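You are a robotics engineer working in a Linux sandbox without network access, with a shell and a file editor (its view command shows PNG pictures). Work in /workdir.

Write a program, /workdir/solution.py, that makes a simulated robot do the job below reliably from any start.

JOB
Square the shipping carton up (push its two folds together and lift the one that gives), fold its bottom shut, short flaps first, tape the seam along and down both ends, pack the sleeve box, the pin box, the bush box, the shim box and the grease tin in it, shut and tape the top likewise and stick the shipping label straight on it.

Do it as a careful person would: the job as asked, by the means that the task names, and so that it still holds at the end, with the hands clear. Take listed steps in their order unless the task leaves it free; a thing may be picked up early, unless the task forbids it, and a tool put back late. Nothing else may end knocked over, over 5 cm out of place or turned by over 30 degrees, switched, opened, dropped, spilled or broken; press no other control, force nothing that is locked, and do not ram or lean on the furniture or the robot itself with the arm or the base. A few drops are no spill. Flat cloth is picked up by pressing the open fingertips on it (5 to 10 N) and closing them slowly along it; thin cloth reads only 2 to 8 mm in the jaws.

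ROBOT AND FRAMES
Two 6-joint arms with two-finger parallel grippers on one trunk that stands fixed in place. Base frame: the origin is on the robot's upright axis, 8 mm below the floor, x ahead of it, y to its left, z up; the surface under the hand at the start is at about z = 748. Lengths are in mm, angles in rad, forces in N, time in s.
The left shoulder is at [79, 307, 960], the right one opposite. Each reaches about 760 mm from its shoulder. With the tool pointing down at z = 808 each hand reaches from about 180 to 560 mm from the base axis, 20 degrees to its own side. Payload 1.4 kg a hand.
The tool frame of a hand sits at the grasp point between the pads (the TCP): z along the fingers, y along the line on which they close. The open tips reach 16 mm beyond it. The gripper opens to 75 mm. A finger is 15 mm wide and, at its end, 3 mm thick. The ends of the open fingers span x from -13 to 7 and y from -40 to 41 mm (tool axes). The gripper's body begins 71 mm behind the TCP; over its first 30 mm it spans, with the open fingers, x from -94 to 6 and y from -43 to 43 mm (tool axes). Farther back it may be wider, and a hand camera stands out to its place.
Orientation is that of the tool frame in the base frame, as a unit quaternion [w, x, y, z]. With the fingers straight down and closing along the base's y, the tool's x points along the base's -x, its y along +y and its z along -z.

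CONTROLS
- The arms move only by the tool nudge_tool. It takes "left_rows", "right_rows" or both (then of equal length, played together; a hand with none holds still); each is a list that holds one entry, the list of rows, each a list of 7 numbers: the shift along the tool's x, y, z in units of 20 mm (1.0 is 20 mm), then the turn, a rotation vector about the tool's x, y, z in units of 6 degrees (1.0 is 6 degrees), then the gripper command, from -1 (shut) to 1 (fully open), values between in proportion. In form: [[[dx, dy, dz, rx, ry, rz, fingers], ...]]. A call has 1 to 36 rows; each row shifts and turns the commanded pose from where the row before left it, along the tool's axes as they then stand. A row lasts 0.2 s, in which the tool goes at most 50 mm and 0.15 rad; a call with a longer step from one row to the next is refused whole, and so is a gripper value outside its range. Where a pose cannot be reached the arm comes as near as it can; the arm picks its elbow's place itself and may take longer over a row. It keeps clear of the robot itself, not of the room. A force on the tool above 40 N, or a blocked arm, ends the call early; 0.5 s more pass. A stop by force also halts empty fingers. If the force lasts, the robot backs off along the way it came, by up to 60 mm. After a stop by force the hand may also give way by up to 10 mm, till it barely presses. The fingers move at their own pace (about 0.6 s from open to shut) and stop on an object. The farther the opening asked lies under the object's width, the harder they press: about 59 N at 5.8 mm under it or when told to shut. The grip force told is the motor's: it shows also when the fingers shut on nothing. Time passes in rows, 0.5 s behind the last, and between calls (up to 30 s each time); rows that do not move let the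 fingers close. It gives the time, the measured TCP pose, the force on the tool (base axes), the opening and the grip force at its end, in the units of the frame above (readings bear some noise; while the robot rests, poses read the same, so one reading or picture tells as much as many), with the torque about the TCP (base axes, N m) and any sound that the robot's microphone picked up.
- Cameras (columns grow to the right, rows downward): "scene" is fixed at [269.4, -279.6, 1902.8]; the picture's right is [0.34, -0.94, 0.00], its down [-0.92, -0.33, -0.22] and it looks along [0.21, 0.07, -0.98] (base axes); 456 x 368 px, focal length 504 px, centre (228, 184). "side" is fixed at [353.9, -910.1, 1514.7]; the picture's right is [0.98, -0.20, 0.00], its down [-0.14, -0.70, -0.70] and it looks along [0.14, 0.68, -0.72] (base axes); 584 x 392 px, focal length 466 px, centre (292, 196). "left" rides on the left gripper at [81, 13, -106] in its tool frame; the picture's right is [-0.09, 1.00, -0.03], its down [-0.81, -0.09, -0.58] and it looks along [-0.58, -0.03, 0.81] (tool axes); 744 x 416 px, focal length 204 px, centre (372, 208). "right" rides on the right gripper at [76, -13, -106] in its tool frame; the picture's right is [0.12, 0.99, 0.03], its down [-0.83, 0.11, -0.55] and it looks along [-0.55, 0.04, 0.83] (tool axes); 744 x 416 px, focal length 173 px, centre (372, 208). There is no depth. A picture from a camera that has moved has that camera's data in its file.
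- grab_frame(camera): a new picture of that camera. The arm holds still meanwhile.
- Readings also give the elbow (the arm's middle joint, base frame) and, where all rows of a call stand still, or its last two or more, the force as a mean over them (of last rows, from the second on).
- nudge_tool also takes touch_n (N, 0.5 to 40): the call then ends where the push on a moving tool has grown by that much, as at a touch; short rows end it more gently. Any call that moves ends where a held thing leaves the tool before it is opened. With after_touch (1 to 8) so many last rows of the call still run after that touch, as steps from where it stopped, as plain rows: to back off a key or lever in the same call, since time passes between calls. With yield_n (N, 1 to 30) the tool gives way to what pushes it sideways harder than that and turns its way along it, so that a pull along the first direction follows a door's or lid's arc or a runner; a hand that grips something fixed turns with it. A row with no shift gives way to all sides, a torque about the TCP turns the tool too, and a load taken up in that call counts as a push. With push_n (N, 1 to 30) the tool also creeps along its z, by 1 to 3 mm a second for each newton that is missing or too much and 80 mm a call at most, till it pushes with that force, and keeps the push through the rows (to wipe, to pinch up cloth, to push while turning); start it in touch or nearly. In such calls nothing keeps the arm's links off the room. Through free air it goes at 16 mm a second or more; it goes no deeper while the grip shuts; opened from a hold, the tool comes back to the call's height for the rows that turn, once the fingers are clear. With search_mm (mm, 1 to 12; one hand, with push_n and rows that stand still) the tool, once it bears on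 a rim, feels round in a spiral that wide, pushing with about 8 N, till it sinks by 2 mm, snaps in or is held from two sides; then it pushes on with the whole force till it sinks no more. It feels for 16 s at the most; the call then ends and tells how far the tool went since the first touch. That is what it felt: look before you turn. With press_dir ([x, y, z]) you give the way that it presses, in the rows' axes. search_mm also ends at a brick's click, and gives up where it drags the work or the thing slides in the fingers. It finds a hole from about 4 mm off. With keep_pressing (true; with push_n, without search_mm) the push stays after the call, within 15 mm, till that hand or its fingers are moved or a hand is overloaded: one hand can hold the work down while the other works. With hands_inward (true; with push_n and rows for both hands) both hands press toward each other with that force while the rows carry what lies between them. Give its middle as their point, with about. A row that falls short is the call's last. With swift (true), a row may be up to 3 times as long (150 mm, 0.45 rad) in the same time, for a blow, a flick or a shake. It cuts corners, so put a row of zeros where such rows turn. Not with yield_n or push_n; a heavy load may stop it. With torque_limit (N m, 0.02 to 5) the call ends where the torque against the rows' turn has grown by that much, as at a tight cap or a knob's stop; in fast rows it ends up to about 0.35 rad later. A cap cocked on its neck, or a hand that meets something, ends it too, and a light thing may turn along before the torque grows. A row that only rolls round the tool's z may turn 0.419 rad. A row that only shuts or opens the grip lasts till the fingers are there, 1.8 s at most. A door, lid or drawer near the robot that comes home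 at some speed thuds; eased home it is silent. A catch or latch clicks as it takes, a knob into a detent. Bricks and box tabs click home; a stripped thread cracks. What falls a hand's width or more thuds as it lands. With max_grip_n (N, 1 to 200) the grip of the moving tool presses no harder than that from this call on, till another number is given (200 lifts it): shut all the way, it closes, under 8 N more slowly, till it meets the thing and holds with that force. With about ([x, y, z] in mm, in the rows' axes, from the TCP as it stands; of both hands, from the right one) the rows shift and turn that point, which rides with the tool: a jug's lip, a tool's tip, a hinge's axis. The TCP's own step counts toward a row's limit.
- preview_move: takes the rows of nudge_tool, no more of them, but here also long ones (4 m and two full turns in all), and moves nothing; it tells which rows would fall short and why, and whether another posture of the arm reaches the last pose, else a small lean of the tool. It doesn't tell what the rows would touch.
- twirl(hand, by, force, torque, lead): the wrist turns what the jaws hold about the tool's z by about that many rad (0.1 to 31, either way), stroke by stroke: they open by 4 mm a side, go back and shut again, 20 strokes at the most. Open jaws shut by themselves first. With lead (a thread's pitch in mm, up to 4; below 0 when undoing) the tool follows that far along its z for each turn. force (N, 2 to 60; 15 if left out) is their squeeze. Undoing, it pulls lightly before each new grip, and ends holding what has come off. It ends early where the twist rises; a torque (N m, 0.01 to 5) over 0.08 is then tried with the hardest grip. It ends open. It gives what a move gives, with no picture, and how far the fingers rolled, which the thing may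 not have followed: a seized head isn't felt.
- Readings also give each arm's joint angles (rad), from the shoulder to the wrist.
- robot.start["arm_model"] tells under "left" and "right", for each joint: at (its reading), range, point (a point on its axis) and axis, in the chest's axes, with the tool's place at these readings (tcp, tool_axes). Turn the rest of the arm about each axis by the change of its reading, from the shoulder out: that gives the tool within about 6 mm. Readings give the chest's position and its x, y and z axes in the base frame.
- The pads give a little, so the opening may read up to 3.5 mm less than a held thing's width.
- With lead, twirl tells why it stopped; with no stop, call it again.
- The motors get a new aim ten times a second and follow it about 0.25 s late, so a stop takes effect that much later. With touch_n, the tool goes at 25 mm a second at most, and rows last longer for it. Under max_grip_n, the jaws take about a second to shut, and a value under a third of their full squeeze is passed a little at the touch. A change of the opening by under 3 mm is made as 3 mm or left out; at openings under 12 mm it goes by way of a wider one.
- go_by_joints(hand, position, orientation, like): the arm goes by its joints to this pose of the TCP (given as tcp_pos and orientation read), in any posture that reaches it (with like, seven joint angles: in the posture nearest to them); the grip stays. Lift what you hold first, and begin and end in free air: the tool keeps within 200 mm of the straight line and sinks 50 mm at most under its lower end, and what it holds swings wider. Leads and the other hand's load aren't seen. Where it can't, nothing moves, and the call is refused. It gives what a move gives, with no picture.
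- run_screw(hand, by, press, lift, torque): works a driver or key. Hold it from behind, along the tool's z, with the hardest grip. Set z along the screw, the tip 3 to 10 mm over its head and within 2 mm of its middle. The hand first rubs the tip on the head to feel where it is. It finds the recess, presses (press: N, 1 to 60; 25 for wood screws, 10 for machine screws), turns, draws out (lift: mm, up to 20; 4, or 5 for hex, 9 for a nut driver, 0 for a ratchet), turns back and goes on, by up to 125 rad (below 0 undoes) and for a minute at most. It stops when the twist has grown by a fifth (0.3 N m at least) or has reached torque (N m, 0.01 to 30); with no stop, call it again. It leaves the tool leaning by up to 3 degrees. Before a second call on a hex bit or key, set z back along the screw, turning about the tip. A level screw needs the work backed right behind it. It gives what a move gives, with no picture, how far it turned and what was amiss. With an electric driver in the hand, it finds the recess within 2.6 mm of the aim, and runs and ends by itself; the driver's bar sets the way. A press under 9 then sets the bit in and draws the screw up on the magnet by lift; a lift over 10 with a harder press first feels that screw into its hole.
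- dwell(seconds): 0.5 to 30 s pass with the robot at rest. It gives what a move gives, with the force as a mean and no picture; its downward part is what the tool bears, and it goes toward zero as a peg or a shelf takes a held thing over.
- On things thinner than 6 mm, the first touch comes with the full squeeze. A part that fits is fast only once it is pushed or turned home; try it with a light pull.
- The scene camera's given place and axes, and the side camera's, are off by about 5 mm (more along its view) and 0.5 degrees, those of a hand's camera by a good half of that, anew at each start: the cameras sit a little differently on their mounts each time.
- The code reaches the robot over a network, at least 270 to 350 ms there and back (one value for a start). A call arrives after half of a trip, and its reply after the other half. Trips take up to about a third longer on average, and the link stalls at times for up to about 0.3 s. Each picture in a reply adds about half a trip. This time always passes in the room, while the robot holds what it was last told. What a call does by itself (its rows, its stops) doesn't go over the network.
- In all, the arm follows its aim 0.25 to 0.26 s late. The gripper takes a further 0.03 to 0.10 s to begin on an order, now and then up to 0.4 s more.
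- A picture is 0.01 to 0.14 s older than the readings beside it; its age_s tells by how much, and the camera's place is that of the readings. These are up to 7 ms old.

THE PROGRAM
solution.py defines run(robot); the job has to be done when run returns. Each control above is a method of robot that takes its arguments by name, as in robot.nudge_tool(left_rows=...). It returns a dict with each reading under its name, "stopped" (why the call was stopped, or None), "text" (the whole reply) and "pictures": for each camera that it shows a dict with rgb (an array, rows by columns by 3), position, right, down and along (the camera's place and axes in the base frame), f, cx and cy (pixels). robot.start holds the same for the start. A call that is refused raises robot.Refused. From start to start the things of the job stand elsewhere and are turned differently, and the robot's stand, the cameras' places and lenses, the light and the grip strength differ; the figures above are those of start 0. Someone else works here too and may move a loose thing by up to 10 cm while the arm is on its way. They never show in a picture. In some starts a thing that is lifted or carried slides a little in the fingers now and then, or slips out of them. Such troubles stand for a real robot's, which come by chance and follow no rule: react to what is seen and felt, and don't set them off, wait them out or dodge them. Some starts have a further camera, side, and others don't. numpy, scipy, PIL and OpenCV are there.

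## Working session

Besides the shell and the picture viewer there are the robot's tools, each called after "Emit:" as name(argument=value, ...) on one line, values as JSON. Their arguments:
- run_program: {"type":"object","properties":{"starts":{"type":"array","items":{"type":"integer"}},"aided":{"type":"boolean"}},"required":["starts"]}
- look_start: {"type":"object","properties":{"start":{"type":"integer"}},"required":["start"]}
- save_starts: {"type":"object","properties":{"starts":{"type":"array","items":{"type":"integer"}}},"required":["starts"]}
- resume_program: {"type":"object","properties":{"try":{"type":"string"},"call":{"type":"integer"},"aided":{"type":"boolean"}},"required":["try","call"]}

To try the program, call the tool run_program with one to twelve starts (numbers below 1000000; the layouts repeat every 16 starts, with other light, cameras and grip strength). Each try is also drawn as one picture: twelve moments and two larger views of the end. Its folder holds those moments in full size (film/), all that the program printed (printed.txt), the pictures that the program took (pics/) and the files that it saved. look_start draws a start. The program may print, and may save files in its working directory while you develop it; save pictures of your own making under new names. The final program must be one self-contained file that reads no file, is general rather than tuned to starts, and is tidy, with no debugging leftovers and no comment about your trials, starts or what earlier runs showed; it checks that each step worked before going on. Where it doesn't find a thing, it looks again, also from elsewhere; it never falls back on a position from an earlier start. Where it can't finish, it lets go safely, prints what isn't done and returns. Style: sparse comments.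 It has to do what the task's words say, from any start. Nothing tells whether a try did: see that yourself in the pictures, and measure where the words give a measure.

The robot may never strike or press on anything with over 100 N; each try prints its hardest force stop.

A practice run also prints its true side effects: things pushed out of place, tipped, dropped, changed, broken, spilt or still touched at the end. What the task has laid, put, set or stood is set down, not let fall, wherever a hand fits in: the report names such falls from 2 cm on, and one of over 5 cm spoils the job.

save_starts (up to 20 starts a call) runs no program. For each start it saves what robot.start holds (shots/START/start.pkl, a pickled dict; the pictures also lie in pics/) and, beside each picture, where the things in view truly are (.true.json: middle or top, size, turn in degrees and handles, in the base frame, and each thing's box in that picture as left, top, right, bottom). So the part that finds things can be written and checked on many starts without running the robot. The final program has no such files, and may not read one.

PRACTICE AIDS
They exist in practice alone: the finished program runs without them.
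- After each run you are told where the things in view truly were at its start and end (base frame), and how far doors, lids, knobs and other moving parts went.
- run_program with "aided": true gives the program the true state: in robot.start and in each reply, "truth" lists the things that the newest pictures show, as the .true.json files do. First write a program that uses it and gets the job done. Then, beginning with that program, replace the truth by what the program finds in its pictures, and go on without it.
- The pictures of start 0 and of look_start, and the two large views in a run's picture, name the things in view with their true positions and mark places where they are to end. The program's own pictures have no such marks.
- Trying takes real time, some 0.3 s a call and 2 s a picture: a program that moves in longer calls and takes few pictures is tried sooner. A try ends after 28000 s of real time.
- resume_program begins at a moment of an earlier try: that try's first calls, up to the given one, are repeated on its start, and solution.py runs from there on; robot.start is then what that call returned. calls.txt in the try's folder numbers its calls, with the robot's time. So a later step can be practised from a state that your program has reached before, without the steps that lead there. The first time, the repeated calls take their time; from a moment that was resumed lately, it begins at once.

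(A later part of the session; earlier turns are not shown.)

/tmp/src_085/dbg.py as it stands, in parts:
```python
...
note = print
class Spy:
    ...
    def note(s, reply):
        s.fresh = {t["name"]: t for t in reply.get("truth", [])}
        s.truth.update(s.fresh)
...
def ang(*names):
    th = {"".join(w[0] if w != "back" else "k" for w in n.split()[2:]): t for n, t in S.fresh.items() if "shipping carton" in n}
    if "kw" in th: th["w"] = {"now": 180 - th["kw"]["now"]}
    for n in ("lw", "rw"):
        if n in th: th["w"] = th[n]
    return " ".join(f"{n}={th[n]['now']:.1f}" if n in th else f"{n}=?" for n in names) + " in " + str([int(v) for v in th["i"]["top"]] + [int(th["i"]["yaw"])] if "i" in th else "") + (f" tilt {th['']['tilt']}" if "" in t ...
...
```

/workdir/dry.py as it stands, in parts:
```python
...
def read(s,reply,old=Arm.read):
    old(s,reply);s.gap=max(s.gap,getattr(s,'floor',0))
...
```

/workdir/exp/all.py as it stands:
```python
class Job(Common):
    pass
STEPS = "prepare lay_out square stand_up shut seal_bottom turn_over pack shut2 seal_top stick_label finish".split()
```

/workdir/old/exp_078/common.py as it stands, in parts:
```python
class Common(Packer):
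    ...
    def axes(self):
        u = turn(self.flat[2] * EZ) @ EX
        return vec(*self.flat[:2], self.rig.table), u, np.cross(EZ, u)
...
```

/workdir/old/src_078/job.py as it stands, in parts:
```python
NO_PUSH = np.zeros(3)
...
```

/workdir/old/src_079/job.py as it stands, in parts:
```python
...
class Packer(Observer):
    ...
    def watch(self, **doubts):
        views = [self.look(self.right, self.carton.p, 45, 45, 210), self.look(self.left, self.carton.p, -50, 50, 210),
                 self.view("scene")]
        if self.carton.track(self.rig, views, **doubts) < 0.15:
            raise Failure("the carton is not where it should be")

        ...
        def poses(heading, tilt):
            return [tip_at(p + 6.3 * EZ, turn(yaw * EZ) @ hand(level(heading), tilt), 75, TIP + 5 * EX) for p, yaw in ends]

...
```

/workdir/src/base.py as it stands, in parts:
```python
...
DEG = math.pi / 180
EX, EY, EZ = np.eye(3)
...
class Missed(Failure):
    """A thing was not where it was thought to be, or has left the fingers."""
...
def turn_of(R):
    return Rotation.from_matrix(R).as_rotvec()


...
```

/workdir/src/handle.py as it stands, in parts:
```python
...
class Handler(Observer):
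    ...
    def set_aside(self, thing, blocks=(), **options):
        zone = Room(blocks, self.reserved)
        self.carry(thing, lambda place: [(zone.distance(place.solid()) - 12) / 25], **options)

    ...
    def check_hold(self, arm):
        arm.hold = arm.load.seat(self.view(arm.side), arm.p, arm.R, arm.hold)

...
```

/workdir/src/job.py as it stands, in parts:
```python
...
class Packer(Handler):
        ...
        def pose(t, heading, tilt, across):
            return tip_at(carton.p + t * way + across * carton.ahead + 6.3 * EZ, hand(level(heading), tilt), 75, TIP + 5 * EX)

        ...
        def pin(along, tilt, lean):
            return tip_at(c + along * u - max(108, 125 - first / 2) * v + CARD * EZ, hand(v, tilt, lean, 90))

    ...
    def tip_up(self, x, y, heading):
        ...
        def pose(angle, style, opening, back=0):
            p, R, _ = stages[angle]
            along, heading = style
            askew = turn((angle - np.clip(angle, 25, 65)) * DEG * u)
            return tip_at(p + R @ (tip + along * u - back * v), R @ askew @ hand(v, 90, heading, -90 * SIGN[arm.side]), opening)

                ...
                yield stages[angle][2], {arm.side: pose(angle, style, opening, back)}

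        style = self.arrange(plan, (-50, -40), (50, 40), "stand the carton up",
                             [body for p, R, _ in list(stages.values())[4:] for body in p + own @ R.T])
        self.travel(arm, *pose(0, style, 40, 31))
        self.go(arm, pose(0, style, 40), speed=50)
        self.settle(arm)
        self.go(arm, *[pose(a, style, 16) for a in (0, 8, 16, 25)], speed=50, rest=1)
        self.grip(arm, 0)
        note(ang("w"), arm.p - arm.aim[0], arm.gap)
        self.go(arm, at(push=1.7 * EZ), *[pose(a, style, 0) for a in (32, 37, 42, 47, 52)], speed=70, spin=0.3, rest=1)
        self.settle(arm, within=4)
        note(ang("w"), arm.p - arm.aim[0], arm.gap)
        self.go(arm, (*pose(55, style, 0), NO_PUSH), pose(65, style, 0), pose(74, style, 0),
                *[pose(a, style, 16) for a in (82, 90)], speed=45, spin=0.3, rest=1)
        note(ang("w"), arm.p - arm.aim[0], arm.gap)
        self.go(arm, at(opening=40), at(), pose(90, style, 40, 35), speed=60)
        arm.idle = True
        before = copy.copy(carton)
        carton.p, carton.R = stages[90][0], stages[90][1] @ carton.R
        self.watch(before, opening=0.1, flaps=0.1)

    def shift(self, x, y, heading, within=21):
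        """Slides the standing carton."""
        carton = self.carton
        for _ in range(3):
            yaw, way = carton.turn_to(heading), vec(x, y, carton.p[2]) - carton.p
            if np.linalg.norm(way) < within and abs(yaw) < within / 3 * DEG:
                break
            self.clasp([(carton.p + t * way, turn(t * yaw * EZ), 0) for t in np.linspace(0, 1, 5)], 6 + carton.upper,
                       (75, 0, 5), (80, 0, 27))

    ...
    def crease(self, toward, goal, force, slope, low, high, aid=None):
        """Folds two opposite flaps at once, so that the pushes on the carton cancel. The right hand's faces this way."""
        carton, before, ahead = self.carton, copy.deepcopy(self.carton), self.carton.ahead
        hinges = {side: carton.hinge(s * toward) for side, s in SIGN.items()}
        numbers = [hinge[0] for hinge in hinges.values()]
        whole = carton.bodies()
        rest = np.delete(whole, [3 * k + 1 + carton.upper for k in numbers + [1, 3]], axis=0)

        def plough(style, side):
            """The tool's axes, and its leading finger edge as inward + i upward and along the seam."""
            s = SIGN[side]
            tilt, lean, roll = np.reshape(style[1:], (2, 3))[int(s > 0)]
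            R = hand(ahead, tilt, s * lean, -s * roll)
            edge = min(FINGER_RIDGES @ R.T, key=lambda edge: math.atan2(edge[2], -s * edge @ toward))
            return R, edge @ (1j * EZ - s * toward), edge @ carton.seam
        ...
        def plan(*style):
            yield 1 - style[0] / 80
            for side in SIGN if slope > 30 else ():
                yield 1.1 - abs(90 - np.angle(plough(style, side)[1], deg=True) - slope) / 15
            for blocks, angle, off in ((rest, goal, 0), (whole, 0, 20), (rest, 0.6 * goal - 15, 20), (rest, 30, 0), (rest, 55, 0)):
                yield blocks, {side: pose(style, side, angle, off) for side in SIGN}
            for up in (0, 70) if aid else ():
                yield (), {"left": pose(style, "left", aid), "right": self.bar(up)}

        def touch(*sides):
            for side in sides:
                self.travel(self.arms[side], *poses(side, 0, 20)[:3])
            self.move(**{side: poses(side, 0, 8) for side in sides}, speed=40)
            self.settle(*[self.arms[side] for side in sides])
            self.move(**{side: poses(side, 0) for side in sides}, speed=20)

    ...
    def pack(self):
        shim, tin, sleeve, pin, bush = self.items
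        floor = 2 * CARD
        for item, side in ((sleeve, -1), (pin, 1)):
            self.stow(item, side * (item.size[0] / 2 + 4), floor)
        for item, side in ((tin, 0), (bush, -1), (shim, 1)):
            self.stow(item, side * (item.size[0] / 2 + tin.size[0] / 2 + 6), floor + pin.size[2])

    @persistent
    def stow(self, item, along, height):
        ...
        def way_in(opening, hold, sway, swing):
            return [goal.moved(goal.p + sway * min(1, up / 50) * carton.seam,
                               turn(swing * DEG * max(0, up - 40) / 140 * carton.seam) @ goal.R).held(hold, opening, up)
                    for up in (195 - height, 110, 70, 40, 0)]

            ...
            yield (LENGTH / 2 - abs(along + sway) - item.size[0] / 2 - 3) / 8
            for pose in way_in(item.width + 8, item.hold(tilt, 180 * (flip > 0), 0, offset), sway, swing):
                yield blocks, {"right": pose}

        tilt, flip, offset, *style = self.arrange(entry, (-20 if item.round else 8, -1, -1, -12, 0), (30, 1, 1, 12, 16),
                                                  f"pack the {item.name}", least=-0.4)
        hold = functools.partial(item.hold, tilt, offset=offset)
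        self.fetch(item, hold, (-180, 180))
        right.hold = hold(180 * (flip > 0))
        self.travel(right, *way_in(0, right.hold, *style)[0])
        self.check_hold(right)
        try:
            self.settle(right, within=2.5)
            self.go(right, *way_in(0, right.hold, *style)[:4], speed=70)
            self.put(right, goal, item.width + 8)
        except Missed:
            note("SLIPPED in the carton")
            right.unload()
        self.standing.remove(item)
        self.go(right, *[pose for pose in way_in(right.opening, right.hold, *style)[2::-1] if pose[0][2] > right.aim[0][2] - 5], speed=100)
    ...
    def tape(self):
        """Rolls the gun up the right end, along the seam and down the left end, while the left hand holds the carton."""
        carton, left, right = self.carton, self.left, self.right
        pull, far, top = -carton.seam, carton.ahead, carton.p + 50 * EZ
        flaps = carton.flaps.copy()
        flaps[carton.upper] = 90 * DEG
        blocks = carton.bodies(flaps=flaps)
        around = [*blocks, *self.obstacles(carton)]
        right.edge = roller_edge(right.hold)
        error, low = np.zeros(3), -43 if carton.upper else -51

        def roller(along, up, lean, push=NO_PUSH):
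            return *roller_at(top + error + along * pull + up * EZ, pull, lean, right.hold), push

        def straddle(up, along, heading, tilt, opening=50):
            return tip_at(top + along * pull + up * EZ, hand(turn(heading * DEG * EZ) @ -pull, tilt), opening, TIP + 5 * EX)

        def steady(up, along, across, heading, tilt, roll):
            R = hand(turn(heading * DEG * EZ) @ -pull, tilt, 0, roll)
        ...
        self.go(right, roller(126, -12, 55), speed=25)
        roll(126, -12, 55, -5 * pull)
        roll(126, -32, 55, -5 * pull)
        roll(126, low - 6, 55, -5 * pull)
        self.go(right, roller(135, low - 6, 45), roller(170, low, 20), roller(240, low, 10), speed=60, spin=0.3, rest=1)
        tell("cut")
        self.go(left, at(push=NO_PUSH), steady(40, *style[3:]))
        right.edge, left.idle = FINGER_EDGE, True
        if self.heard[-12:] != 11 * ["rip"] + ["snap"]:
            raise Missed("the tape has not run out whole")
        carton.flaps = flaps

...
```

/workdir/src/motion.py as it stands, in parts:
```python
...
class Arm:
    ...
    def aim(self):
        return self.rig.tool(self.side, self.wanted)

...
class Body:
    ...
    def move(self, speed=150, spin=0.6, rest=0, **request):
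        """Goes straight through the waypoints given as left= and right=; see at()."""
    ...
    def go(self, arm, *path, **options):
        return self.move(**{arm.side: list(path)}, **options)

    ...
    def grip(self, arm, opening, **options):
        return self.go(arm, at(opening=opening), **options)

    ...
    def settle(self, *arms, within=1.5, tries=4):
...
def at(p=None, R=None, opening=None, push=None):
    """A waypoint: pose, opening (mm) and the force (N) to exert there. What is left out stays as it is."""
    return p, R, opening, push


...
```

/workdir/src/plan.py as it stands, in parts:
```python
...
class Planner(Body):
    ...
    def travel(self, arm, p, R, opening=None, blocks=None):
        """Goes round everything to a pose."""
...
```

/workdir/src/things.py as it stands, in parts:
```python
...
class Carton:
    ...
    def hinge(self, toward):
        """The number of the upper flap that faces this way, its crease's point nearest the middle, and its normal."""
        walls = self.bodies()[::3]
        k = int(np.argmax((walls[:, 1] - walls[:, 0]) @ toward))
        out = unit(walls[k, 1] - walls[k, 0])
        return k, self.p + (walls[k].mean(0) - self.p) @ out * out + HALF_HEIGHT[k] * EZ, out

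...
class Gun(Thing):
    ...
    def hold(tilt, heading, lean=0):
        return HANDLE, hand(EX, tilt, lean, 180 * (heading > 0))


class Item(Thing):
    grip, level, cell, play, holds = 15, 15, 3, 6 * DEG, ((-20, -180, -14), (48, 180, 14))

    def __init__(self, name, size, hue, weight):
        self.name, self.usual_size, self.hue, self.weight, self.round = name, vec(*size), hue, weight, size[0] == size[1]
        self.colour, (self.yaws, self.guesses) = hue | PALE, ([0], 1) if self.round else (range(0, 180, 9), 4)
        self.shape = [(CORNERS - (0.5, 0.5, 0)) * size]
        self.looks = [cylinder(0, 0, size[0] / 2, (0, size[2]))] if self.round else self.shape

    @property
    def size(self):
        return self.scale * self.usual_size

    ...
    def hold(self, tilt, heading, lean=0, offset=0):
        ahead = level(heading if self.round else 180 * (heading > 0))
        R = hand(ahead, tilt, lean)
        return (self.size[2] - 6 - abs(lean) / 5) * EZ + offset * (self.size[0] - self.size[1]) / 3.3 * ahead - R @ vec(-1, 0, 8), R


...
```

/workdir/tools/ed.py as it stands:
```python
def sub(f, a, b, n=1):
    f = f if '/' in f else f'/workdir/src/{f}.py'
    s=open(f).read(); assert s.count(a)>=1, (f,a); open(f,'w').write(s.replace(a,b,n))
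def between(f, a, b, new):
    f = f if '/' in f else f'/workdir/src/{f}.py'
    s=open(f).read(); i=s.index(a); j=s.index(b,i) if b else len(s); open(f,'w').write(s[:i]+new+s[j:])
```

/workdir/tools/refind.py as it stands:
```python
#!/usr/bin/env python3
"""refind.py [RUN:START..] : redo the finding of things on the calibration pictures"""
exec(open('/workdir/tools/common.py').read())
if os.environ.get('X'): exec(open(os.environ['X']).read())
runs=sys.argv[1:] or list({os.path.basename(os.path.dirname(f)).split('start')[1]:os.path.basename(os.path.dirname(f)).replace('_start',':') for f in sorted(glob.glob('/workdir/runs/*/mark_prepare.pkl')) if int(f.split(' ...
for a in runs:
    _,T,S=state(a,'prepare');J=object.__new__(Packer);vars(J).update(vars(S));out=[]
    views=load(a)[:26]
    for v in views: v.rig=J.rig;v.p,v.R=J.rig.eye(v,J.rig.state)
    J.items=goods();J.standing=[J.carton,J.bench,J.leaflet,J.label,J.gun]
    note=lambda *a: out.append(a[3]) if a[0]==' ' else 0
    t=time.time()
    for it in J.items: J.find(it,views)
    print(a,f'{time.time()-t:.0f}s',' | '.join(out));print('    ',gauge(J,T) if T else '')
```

```bash
cd /workdir && ./lg 090 35 | awk '/shut2/{f=1} f' | head -48 | cut -c1-200; grep -n "heard" runs/089_start37/text.txt | cut -c1-120 | head -40
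```

```text
== shut2 call 809 t 1722 
move the carton [75.   0.  27.  46.4 26.6  0.   0.5] 0.6 0.60 1l ball[88, -14, -120]@[321, 8, 776] | 0.60 2l ball[88, -14, -120]@[384, 80, 776] | 0.60 3l ball[88, -14, -120]@[381, 105, 776]
w=89.1 in [466, -262, 753, -48] tilt 90 [-1.8  1.6  0.1] [-6.4  5.  -3.5]
watch [ 450.6 -278.1  797. ] [-1.4  3.8] -0.5 89.1 [49. 87. 51. 87.] [0.92, 0.89, 0.89] w=89.1 in [467, -263, 753, -48] tilt 90
take the tape gun [180.] 1.0 
  hover 0.63 [4.2 1.5 0. ]
  down [-1.7 -0.2 -2.3]
  took -0.2 [ 0.5 -0.3 -4.8] [-22.3   9.9  24.1] tilt 1
tape the seam [ 65.  -16.5  53.6  50.   48.5 -40.   61.2 -22.1] 0.64 
  seat [-1.2  0.1  1.3] 0.76
  on [-120.1  -48.2   -0.5]  in [467, -263, 753, -48] tilt 90 ['heard: rip, snap, rip']
  (-126, -10) [-118.7  -15.1   -0.7]  in [467, -263, 753, -48] tilt 90 ['heard: snap, rip, rip']
  over [-76.8  20.9   0.9]  in [467, -263, 753, -48] tilt 90 []
  top [-77.   11.1  -0.6]  in [467, -263, 753, -48] tilt 90 ['heard: rip']
  (-80, 12) [-77.8  11.2  -0.5]  in [467, -263, 753, -48] tilt 90 []
  (-45, 12) [-53.3  11.7  -1.2]  in [467, -263, 753, -48] tilt 90 ['heard: rip']
  (0, 12) [-1.6 11.8 -0.9]  in [467, -263, 753, -48] tilt 90 ['heard: rip, rip, rip']
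  (50, 12) [49.4 11.3 -2.8]  in [467, -263, 753, -48] tilt 90 ['heard: rip, rip, rip']
  (88, 12) [90.7 11.8 -1.2]  in [467, -263, 753, -48] tilt 90 ['heard: rip, rip']
  105 [104.7  12.3  -0.1]  in [467, -263, 753, -48] tilt 90 ['heard: rip']
  112 [123.2  -4.2  -1.6]  in [467, -263, 753, -48] tilt 90 []
  119 [129.5  -7.3  -2.8]  in [467, -263, 753, -48] tilt 90 []
  126 [135.4  -1.   -0.6]  in [467, -263, 753, -48] tilt 90 []
  off [137.9 -15.4   1.3]  in [467, -263, 753, -48] tilt 90 []
  (126, -12) [120.  -10.6  -6.5]  in [467, -263, 753, -48] tilt 90 ['heard: rip']
  (126, -32) [120.9 -30.6  -1.4]  in [467, -263, 753, -48] tilt 90 ['heard: rip']
  (126, -49) [120.  -49.3  -0.3]  in [467, -263, 753, -48] tilt 90 ['heard: rip, snap, rip']
  cut [243.6 -47.4   4.8]  in [467, -263, 753, -48] tilt 90 ['heard: snap']
MISSED the tape has not run out whole
move the tape gun [31.  0.  0.  0.  0.  0.] 0.92 
  seat [-6.4 -3.2  0.3] 0.39
  put [-4.4 -2.8  1.4]
watch [ 449.8 -277.1  797. ] [-0.8  1. ] -0.1 89.2 [49. 87. 51. 87.] [0.67, 0.64] w=89.1 in [467, -263, 753, -48] tilt 90
take the tape gun [180.] 1.0 
  hover 0.69 [-0.9 -1.3  0. ]
  down [-0.9 -0.1 -1.3]
  took -0.2 [-0.1 -0.1 -4.4] [-22.9  10.9  24.5] tilt 1
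tape the seam [ 51.2 -20.   54.3  46.9  46.8 -46.2  66.5 -14.6] 0.66 
  seat [-1.9  1.   2.6] 0.72
  on [-121.1  -47.    -1.1]  in [467, -263, 753, -48] tilt 90 ['heard: rip, snap, rip']
  (-126, -10) [-119.5  -16.    -1.1]  in [467, -263, 753, -48] tilt 90 ['heard: rip']
  over [-76.7  22.2   2.2]  in [467, -263, 753, -48] tilt 90 []
  top [-76.3  11.6  -0.5]  in [467, -263, 753, -48] tilt 90 ['heard: rip']
  (-80, 12) [-76.8  11.6  -0.5]  in [467, -263, 753, -48] tilt 90 []
  (-45, 12) [-51.6  11.3  -2.3]  in [467, -263, 753, -48] tilt 90 ['heard: rip']
  (0, 12) [ 1.6 11.2 -0.9]  in [467, -263, 753, -48] tilt 90 ['heard: rip']
  (50, 12) [47.6 11.4 -2.2]  in [467, -263, 753, -48] tilt 90 ['heard: rip, rip, rip']
  (88, 12) [89.4 11.3 -1.8]  in [467, -263, 753, -48] tilt 90 ['heard: rip, rip']
218:264 time_s: 640.1 | right joints allow a turn about the tool's z of: [2.443, -1.745] | heard: rip LAG [[-2, 135, 89,
219:265 time_s: 645.4 | right joints allow a turn about the tool's z of: [2.443, -1.571] | heard: rip LAG [[-2, 135, 89,
220:266 time_s: 647.5 | right joints allow a turn about the tool's z of: [2.443, -1.571] | heard: rip LAG [[-2, 135, 89,
222:268 time_s: 651.6 | right joints allow a turn about the tool's z of: [2.443, -1.571] | heard: rip, rip LAG [[-2, 135
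225:271 time_s: 660.4 | right joints allow a turn about the tool's z of: [2.618, -1.571] | heard: rip, rip LAG [[1, 28, 
226:272 time_s: 665.1 | right joints allow a turn about the tool's z of: [2.618, -1.396] | heard: rip, rip, rip LAG [[1,
227:273 time_s: 669.0 | right joints allow a turn about the tool's z of: [2.793, -1.396] | heard: rip, rip LAG [[1, 28, 
229:275 time_s: 674.9 | right joints allow a turn about the tool's z of: [2.793, -1.222] | heard: rip LAG [[2, 184, 104,
236:282 time_s: 686.3 | right joints allow a turn about the tool's z of: [2.967, -1.222] | heard: rip LAG [[2, 184, 104,
237:283 time_s: 688.4 | right joints allow a turn about the tool's z of: [2.967, -1.222] | heard: rip LAG [[2, 184, 104,
238:284 time_s: 692.7 | right joints allow a turn about the tool's z of: [2.094, -1.92] | heard: snap LAG [[2, 184, 104,
577:663 time_s: 1499.2 | right joints allow a turn about the tool's z of: [2.443, -1.745] | heard: rip LAG [[-3, 138, 87
578:664 time_s: 1501.5 | right joints allow a turn about the tool's z of: [2.443, -1.745] | heard: rip LAG [[-3, 138, 89
579:665 time_s: 1506.8 | right joints allow a turn about the tool's z of: [2.443, -1.571] | heard: rip LAG [[-3, 138, 89
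583:669 time_s: 1512.7 | right joints allow a turn about the tool's z of: [2.618, -1.571] | heard: rip LAG [[-3, 138, 89
584:670 time_s: 1514.2 | right joints allow a turn about the tool's z of: [2.618, -1.571] | heard: rip LAG [[-3, 138, 89
585:671 time_s: 1517.1 | right joints allow a turn about the tool's z of: [2.443, -1.571] | heard: rip LAG [[-5, 138, 89
588:674 time_s: 1526.6 | right joints allow a turn about the tool's z of: [2.618, -1.571] | heard: rip, rip, rip LAG [[0
589:675 time_s: 1531.2 | right joints allow a turn about the tool's z of: [2.618, -1.396] | heard: rip, rip, rip LAG [[0
590:676 time_s: 1535.2 | right joints allow a turn about the tool's z of: [2.618, -1.396] | heard: rip, rip LAG [[0, 30,
592:678 time_s: 1541.0 | right joints allow a turn about the tool's z of: [2.793, -1.396] | heard: rip LAG [[3, 188, 98,
601:687 time_s: 1554.8 | right joints allow a turn about the tool's z of: [2.967, -1.222] | heard: rip LAG [[3, 188, 98,
602:688 time_s: 1556.7 | right joints allow a turn about the tool's z of: [2.967, -1.222] | heard: rip LAG [[3, 188, 98,
603:689 time_s: 1561.0 | right joints allow a turn about the tool's z of: [2.094, -2.094] | heard: snap LAG [[3, 188, 98
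```

```bash
cd /workdir && cat > /tmp/e.py <<'EOF'
exec(open('/workdir/tools/ed.py').read())
sub('job','''        error, low = np.zeros(3), -43 if carton.upper else -51
''','''        error, low = np.zeros(3), -41 if carton.upper else -51
''')
sub('job','''        if self.heard[-12:] != 11 * ["rip"] + ["snap"]:
''','''        if 11 * "rip" + "snap" not in "".join(self.heard) or self.heard[-1] != "snap":
''')
between('job','''        self.grip(arm, 0)
        note(ang("w"), arm.p - arm.aim[0], arm.gap)
''','''    def shift(self''','''        self.grip(arm, 0)
        note(ang("w"), arm.p - arm.aim[0], arm.gap)
        reached, before = 25, copy.copy(carton)
        if arm.gap > 1:
            self.go(arm, at(push=1.7 * EZ), *[pose(a, style, 0) for a in (32, 37, 42, 47, 52)], speed=70, spin=0.3, rest=1)
            self.settle(arm, within=4)
            note(ang("w"), arm.p - arm.aim[0], arm.gap)
            reached = 52
        if arm.gap > 1:
            self.go(arm, (*pose(55, style, 0), NO_PUSH), pose(65, style, 0), pose(74, style, 0), speed=45, spin=0.3)
            note(ang("w"), arm.p - arm.aim[0], arm.gap)
            reached = 74
        if arm.gap > 1:
            self.go(arm, pose(82, style, 16), pose(90, style, 16), speed=45, spin=0.3, rest=1)
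            reached = 90
        self.go(arm, at(opening=40, push=NO_PUSH), at(), pose(reached, style, 40, 35), speed=60)
        arm.idle = True
        carton.p, carton.R = stages[90][0], stages[90][1] @ carton.R
        self.watch(*[before] * (reached < 90), opening=0.1, flaps=0.1)

''')
sub('job','''        right.hold = hold(180 * (flip > 0))
        self.travel(right, *way_in(0, right.hold, *style)[0])
        self.check_hold(right)
''','''        _, axes = right.hold = hold(180 * (flip > 0))
        self.travel(right, *way_in(0, right.hold, *style)[0])
        self.check_hold(right)
        if np.linalg.norm(turn_of(axes.T @ right.hold[1])) > 12 * DEG:
            self.set_aside(item)
            raise Missed(f"the {item.name} has turned in the fingers")
        right.hold = right.hold[0], axes
''')
sub('job','''floor + pin.size[2])
''','''floor + pin.size[2])
        self.watch(flaps=[[0], [0.15]])
''')
sub('job','''        numbers = [hinge[0] for hinge in hinges.values()]
''','''        numbers = [hinge[0] for hinge in hinges.values()]
        start = min(0, *carton.flaps[carton.upper, numbers] / DEG + 5)
''')
sub('job','''(whole, 0, 20), (rest, 0.6''','''(whole, start, 20), (rest, 0.6''')
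sub('job','''                self.travel(self.arms[side], *poses(side, 0, 20)[:3])
            self.move(**{side: poses(side, 0, 8) for side in sides}, speed=40)
''','''                self.travel(self.arms[side], *poses(side, start, 20)[:3])
            self.move(**{side: poses(side, start, 8) for side in sides}, speed=40)
''')
sub('things','15, 15, 3, 6 * DEG','15, 15, 3, 8 * DEG')
EOF
python3 /tmp/e.py; cat tools/ed.py; sed -n '/def tip_up/,/def shift/p' src/job.py | tail -32; cat exp/common.py; cat src/dbg.py
```

```text
def sub(f, a, b, n=1):
    f = f if '/' in f else f'/workdir/src/{f}.py'
    s=open(f).read(); assert s.count(a)>=1, (f,a); open(f,'w').write(s.replace(a,b,n))
def between(f, a, b, new):
    f = f if '/' in f else f'/workdir/src/{f}.py'
    s=open(f).read(); i=s.index(a); j=s.index(b,i) if b else len(s); open(f,'w').write(s[:i]+new+s[j:])
        def plan(*style):
            yield 1.2 - abs(style[0]) / 70
            for angle, opening, back in ((0, 40, 31), (90, 40, 30), (65, 0, 0), (52, 0, 0), (32, 0, 0), (25, 0, 0), (0, 40, 0)):
                yield stages[angle][2], {arm.side: pose(angle, style, opening, back)}

        style = self.arrange(plan, (-50, -40), (50, 40), "stand the carton up",
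                             [body for p, R, _ in list(stages.values())[4:] for body in p + own @ R.T])
        self.travel(arm, *pose(0, style, 40, 31))
        self.go(arm, pose(0, style, 40), speed=50)
        self.settle(arm)
        self.go(arm, *[pose(a, style, 16) for a in (0, 8, 16, 25)], speed=50, rest=1)
        self.grip(arm, 0)
        note(ang("w"), arm.p - arm.aim[0], arm.gap)
        reached, before = 25, copy.copy(carton)
        if arm.gap > 1:
            self.go(arm, at(push=1.7 * EZ), *[pose(a, style, 0) for a in (32, 37, 42, 47, 52)], speed=70, spin=0.3, rest=1)
            self.settle(arm, within=4)
            note(ang("w"), arm.p - arm.aim[0], arm.gap)
            reached = 52
        if arm.gap > 1:
            self.go(arm, (*pose(55, style, 0), NO_PUSH), pose(65, style, 0), pose(74, style, 0), speed=45, spin=0.3)
            note(ang("w"), arm.p - arm.aim[0], arm.gap)
            reached = 74
        if arm.gap > 1:
            self.go(arm, pose(82, style, 16), pose(90, style, 16), speed=45, spin=0.3, rest=1)
            reached = 90
        self.go(arm, at(opening=40, push=NO_PUSH), at(), pose(reached, style, 40, 35), speed=60)
        arm.idle = True
        carton.p, carton.R = stages[90][0], stages[90][1] @ carton.R
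        self.watch(*[before] * (reached < 90), opening=0.1, flaps=0.1)

    def shift(self, x, y, heading, within=21):
class Common(Packer):
    def peek(self, arm, target, distance=200, tag=""):
        qs = self.outlooks(arm, target, distance, self.obstacles())
        self.travel(arm, *self.rig.tool(arm.side, qs[cdist([arm.wanted], qs).argmin()])); snap(arm.side, tag=tag)
    def prepare(self): self.survey()
    def finish(self): self.let_go()
import pickle, os, time, base64, zlib, traceback
np.set_printoptions(precision=1, suppress=True, linewidth=200)
_print = print
_log = open("log.txt", "w")
def print(*args, **kw):
    _print(*args, **kw, file=_log, flush=True)
note = print
class Spy:
    def __init__(s, robot):
        s.r, s.start, s.Refused, s.n, s.truth, s.pics, s.tag = robot, robot.start, robot.Refused, 0, {}, 0, ""
        s.note(robot.start); s.sounds = []
    def note(s, reply):
        s.fresh = {t["name"]: t for t in reply.get("truth", [])}
        s.truth.update(s.fresh)
    def __getattr__(s, name):
        def call(**kw):
            s.n += 1
            reply = getattr(s.r, name)(**kw)
            s.note(reply)
            if reply.get("stopped"): print("STOP", s.n, reply["stopped"][:110])
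            if "out of reach" in reply.get("text", "") and name == "nudge_tool": print("SHORT", s.n, reply["text"].split("arm can:")[1].split("\n")[0][:110])
            s.sounds += [w for l in reply.get("text", "").split("\n") if l.startswith("heard") for w in l[7:].split(", ")]
            if name != "grab_frame":
                open("text.txt", "a").write(f"{s.n} " + " | ".join(l for l in reply.get("text", "").split("\n") if not l.startswith(("left_", "right_", "chest"))) + " LAG " + str([np.round(1000 * (a.command - np.delete(reply[k + "_joint angles"], 2))).astype(int).tolist() for k, a in J.arms.items() if k + "_joint angles" in reply]) + "\n")
                pickle.dump((s.n, {k: (np.delete(reply[k + "_joint angles"], 2), a.wanted, a.push, reply[k + "_finger_gap"]) for k, a in J.arms.items() if k + "_joint angles" in reply}, s.fresh), open("trace.pkl", "ab"))
            if name == "grab_frame":
                os.makedirs("d", exist_ok=True)
                pickle.dump(dict(pictures={kw["camera"]: reply["pictures"][kw["camera"]]}, truth=list(s.fresh.values()), rig=vars(J.rig)), open(f"d/{s.n:04d}_{kw['camera']}{s.tag}.pkl", "wb"))
            return reply
        return call
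def snap(*cams, tag=""):
    S.tag = tag and "_" + tag
    for c in cams: S.grab_frame(camera=c)
    S.tag = ""
def _pack(o, memo):
    if isinstance(o, Spy): return ("__spy__",)
    if type(o).__name__ in globals() and type(o) is globals()[type(o).__name__] and hasattr(o, "__dict__"):
        if id(o) not in memo:
            memo[id(o)] = d = {"__cls__": type(o).__name__}
            d.update({k: _pack(v, memo) for k, v in vars(o).items()})
        return memo[id(o)]
    if isinstance(o, dict): return {k: _pack(v, memo) for k, v in o.items() if k not in ("pictures", "truth")}
    if isinstance(o, (list, tuple)): return type(o)(_pack(v, memo) for v in o)
    return o
def _unpack(o, memo):
    if isinstance(o, tuple) and len(o) == 1 and isinstance(o[0], str) and o[0] == "__spy__": return S
    if isinstance(o, dict) and "__cls__" in o:
        if id(o) not in memo:
            memo[id(o)] = x = object.__new__(globals()[o["__cls__"]])
            vars(x).update({k: _unpack(v, memo) for k, v in o.items() if k != "__cls__"})
        return memo[id(o)]
    if isinstance(o, dict): return {k: _unpack(v, memo) for k, v in o.items()}
    if isinstance(o, (list, tuple)): return type(o)(_unpack(v, memo) for v in o)
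    return o
def mark(name):
    pickle.dump((S.n, S.truth, _pack(J, {})), open(f"mark_{name}.pkl", "wb"))
    print(f"== {name} call {S.n} t {J.last['time_s']:.0f}", "".join("." if w == "rip" else f"({w})" for w in S.sounds)); S.sounds = []
RESUME = None
def run(robot):
    global S, J
    S = Spy(robot)
    names = list(STEPS)
    if RESUME:
        S.n, old, d = pickle.loads(zlib.decompress(base64.b64decode(RESUME[1])))
        S.truth = {**old, **S.truth}
        d["__cls__"] = "Job"
        J = _unpack(d, {})
        names = names[names.index(RESUME[0]) + 1:] if RESUME[0] in names else names
    else:
        J = Job(S)
    try:
        for name in names:
            getattr(J, name.rstrip('2'))(); mark(name)
    except Exception as e:
        print("FAIL", name, [f"{f.name}:{f.lineno}" for f in traceback.extract_tb(e.__traceback__)][1:], repr(e)); mark("fail")
def down(heading, tilt=0.0, roll=0.0, lean=0.0):
    return turn(heading * DEG * EZ) @ turn(lean * DEG * EX) @ turn((180 - tilt) * DEG * EY) @ turn(roll * DEG * EZ)
def brief(arm, tag=""):
    print(tag, arm.side[0], np.round(arm.p), "off", arm.p - arm.aim[0], "F", arm.force)
def ang(*names):
    th = {"".join(w[0] if w != "back" else "k" for w in n.split()[2:]): t for n, t in S.fresh.items() if "shipping carton" in n}
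    if "kw" in th: th["w"] = {"now": 180 - th["kw"]["now"]}
    for n in ("lw", "rw"):
        if n in th: th["w"] = th[n]
    return " ".join(f"{n}={th[n]['now']:.1f}" if n in th else f"{n}=?" for n in names) + " in " + str([int(v) for v in th["i"]["top"]] + [int(th["i"]["yaw"])] if "i" in th else "") + (f" tilt {th['']['tilt']}" if "" in th else "")
def flatframe():
    t = S.truth["shipping carton inside"]
    u = turn(t["yaw"] * DEG * EZ) @ EX; v = np.cross(EZ, u)
    return vec(*t["top"]) + 42 * v - 78.7 * EZ, u, v
def explain(steps, value):
    if value >= 0.6: return ""
    J.clutter = J.fixtures()
    out = []
    for k, step in enumerate(steps):
        if not isinstance(step, tuple): out.append((step, f"{k} value")); continue
        room, poses = Room(step[0], J.clutter), step[1]
        whole = []; cmd = []
        for side, arm in J.arms.items():
            if side in poses:
                p, R, opening = poses[side][:3]
                q = J.rig.posture(side, p, R, exact=False)
                own = np.vstack([hand_balls(opening), arm.carried]); ft = np.linalg.norm(np.cross(own[:, :3] - arm.edge[0], arm.edge[1]), axis=1)
                h, links = placed(own, p, R), arm_balls(side, q)
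                d = np.where(ft > 14, room.distances(h) / np.clip(0.12 * ft, 1, 15), 9)
                t = f"{k}{side[0]} "
                if len(poses[side]) > 3 and J.right.load: q2 = q + arm.strain(q, R, poses[side][3]); cmd.append(np.vstack([placed(own, *forward(side, q2)), arm_balls(side, q2) + LINK_ROOM]))
                if len(poses[side]) > 3: out.append((margin(q + arm.strain(q, R, poses[side][3])) / .15, t + "strain"))
                out += [(margin(q) / .3, t + "J%d" % (1 + np.minimum(q - LIMITS[:, 0] - (0, 0, .455, 0, 0, 0), LIMITS[:, 1] - q).argmin())), (d.min(), t + f"ball{own[d.argmin(), :3].round().astype(int).tolist()}@{h[d.argmin(), :3].round().astype(int).tolist()}"), (room.distance(J.rig.forearm(side, q)) / 20, t + "link"), (self_distance(h, links) / 20, t + "stand")]
                whole.append(np.vstack([h, links + LINK_ROOM]))
        if len(whole) > 1: out.append((ball_distance(*whole) / 20, f"{k} arms"))
        if len(cmd) > 1: out.append(((ball_distance(*cmd) - 8) / 20, f"{k} cmd"))
    return " | ".join(f"{v:.2f} {t}" for v, t in sorted(out)[:3])
def inhand(arm):
    t = S.fresh.get({"tape gun": "red tape gun"}.get(arm.load.name, arm.load.name))
    if not t: return "?"
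    R = arm.R @ arm.hold[1].T; p = arm.p - R @ arm.hold[0]
    return f"{(vec(*t['centre']) - p) @ R} tilt {t.get('tilt')}"
```

```bash
cd /workdir && grep -h "seat" runs/08[6-9]*/log.txt runs/090*/log.txt | awk '{$1=$1};1' | tr '\n' ';' | cut -c1-4000
```

```text
seat [-0. -2.3 0.3] 0.24;seat [-4.1 1.1 0.2] 0.54;seat [-0.3 2.4 1.6] 0.5;seat [ 3.5 -4.1 2.6] 0.7;seat [2.2 0.8 0.8] 0.64;seat [ 0.7 2.3 -0.2] 0.78;seat [ 1.6 3.4 -0.6] 0.77;seat [-2.6 2.7 1.6] 0.62;seat [-10.7 1.3 0.8] 0.93;seat [-2.9 -0.7 3.5] 0.51;seat [ 0.9 -2. -0.5] 0.68;seat [ 1.4 -0.5 0.1] 0.69;seat [-3.1 1.5 0.4] 0.62;seat [0.5 5.1 3.7] 0.49;seat [0. 1.6 0.7] 0.87;seat [-1.2 4.4 0.8] 0.95;seat [-0.9 -0.8 0.6] 0.8;seat [-0.6 -0.8 2. ] 0.44;seat [-0.1 -0.6 1.4] 0.73;seat [-1. 1.6 1.3] 0.42;seat [-0.1 -0.5 -0.6] 0.82;seat [-4.2 2.2 2.7] 0.42;seat [ 0.5 -0.4 0.5] 0.72;seat [-0.5 2.2 1.3] 0.52;seat [ 1.5 -1.7 -1. ] 0.86;seat [-0.3 -0.3 -1.1] 0.68;seat [-1.9 -0.4 6.1] 0.53;seat [-1.2 1.4 4. ] 0.85;seat [5.1 4.5 2. ] 0.65;seat [0.1 0.3 0.3] 0.22;seat [-8.5 5.8 0.7] 0.7;seat [ 1. -2. -0.4] 0.87;seat [10.7 -0.3 -2.4] 0.74;seat [ 1.1 -0.5 0.7] 0.79;seat [-0.2 2.6 1.5] 0.52;seat [-3.5 1.5 1.4] 0.54;seat [-3.2 -2.8 2.3] 0.37;seat [0.5 0.2 0.4] 0.77;seat [-0.5 1.8 0.5] 0.43;seat [ 2.5 -5.3 -0.4] 0.92;seat [ 0.1 0.7 -0.6] 0.95;seat [-0.3 3.7 0.4] 0.97;seat [-3.2 15.4 -5.4] 0.57;seat [20.7 -6.5 3.2] 0.2;seat [-1.1 0.3 4.7] 0.89;seat [-0.7 -4.2 3.5] 0.73;seat [1.6 0.8 0.7] 0.27;seat [1.7 0.7 1. ] 0.85;seat [ 1.2 -2.1 1.5] 0.7;seat [-7.8 10. 27. ] 0.63;seat [-1.2 0.1 1.3] 0.76;seat [-6.4 -3.2 0.3] 0.39;seat [-1.9 1. 2.6] 0.72;seat [-1.3 -4.9 -4.1] 0.4;seat [-4.4 -7.1 0.4] 0.72;seat [0.6 0.9 0.1] 0.42;seat [-3. -0.4 2. ] 0.7;seat [-2.6 -5.2 -3.7] 0.42;seat [-1.8 1.6 2.7] 0.73;
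```

```bash
cd /workdir && export OMP_NUM_THREADS=1 && nproc && (./dry.py 4 2>&1 | tail -5 | cut -c1-200 &) ; timeout 400 python3 tools/refind.py 2>&1 | tail -20 | cut -c1-220; wait; ./build.py exp/all.py
```

```text
1
4 SH GR SL squ squ sta fol4 fol mov TA tap TA mov mov sta pac3 SL3 tak4 pac2 cannotpin boxleft-0.22 cannotpin boxright-2.57 BU PI3 pac6 GR pac BU4 tak4 pac4 SH fol fol hol3 mov6 tap cannottape gunrigh
080:22 16s 0.59 0.88 0.995 | 0.58 0.91 1.011 | 0.49 0.82 0.995 | 0.62 0.73 0.996 | 0.60 0.86 1.000
     lab 3/0 tap 1/-1 shi 1/-0/-1.3 gre 2/0/-1.5 sle 1/-0/-1.4 pin 1/-1/-1.4 bus 2/-0/-1.0 car 0
084:24 14s 0.65 0.84 0.975 | 0.57 0.93 1.031 | 0.39 0.77 0.983 | 0.55 0.76 0.977 | 0.61 0.87 0.982
     lab 3/-1 tap 1/-1 shi 1/-0/-0.5 gre 2/0/-0.4 sle 0/0/-0.4 pin 0/0/-1.0 bus 0/-0/-0.2 car 1
085:29 13s 0.65 0.87 0.933 | 0.64 0.90 1.012 | 0.25 0.64 0.950 | 0.51 0.70 0.956 | 0.74 0.90 0.959
     lab 3/0 tap 3/-1 shi 0/-0/-2.0 gre 1/0/-3.4 sle 3/-0/-1.3 pin 0/-0/-0.8 bus 1/-0/-0.7 car 1
085:40 13s 0.64 0.91 0.977 | 0.57 0.88 1.030 | 0.44 0.84 0.982 | 0.46 0.78 0.977 | 0.59 0.87 0.983
     lab 3/-0 shi 1/-0/-0.4 gre 2/0/-0.5 sle 0/0/-0.6 pin 0/1/-1.0 bus 1/-0/-0.2 car 1
086:32 13s 0.55 0.73 0.994 | 0.66 0.90 0.988 | 0.48 0.85 0.991 | 0.56 0.70 0.994 | 0.58 0.82 0.993
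     lab 3/-0 tap 4/1 shi 4/-0/-0.3 gre 1/0/-2.6 sle 2/0/-0.8 pin 1/-0/-0.5 bus 3/-0/-0.4 car 2
086:33 14s 0.70 0.67 1.000 | 0.65 0.85 1.002 | 0.42 0.74 1.001 | 0.62 0.79 0.977 | 0.67 0.86 1.010
     lab 3/-1 tap 1/-2 shi 1/0/-1.0 gre 1/0/0.1 sle 0/-0/-0.9 pin 0/1/-3.0 bus 0/-0/-0.4 car 0
086:34 15s 0.62 0.81 0.955 | 0.58 0.86 1.019 | 0.60 0.88 0.976 | 0.60 0.82 0.976 | 0.65 0.84 0.975
     lab 4/0 tap 2/-1 shi 2/0/-1.7 gre 2/0/-0.0 sle 0/0/-0.1 pin 0/-0/-0.1 bus 2/-0/-0.6 car 1
089:35 15s 0.77 0.78 0.952 | 0.62 0.87 1.010 | 0.67 0.90 0.927 | 0.57 0.72 0.910 | 0.59 0.79 0.933
     lab 4/1 shi 1/-0/1.1 gre 1/0/-2.5 sle 1/-0/-0.3 pin 2/0/-1.7 bus 2/0/-0.4 car 2
089:36 15s 0.53 0.80 1.051 | 0.58 0.60 0.935 | 0.45 0.81 1.055 | 0.40 0.71 1.039 | 0.55 0.87 1.056
     lab 4/-0 tap 2/-2 shi 1/-0/-1.0 gre 2/0/-0.2 sle 1/-1/-1.3 pin 2/-1/-2.6 bus 2/-0/-0.3 car 1
089:37 16s 0.54 0.80 1.025 | 0.59 0.90 1.026 | 0.53 0.87 1.027 | 0.42 0.68 1.022 | 0.58 0.86 1.024
     lab 3/-0 tap 5/-0 shi 2/-0/-0.5 gre 1/0/-1.7 sle 1/0/-0.7 pin 1/-1/-1.1 bus 1/0/-0.4 car 1
```

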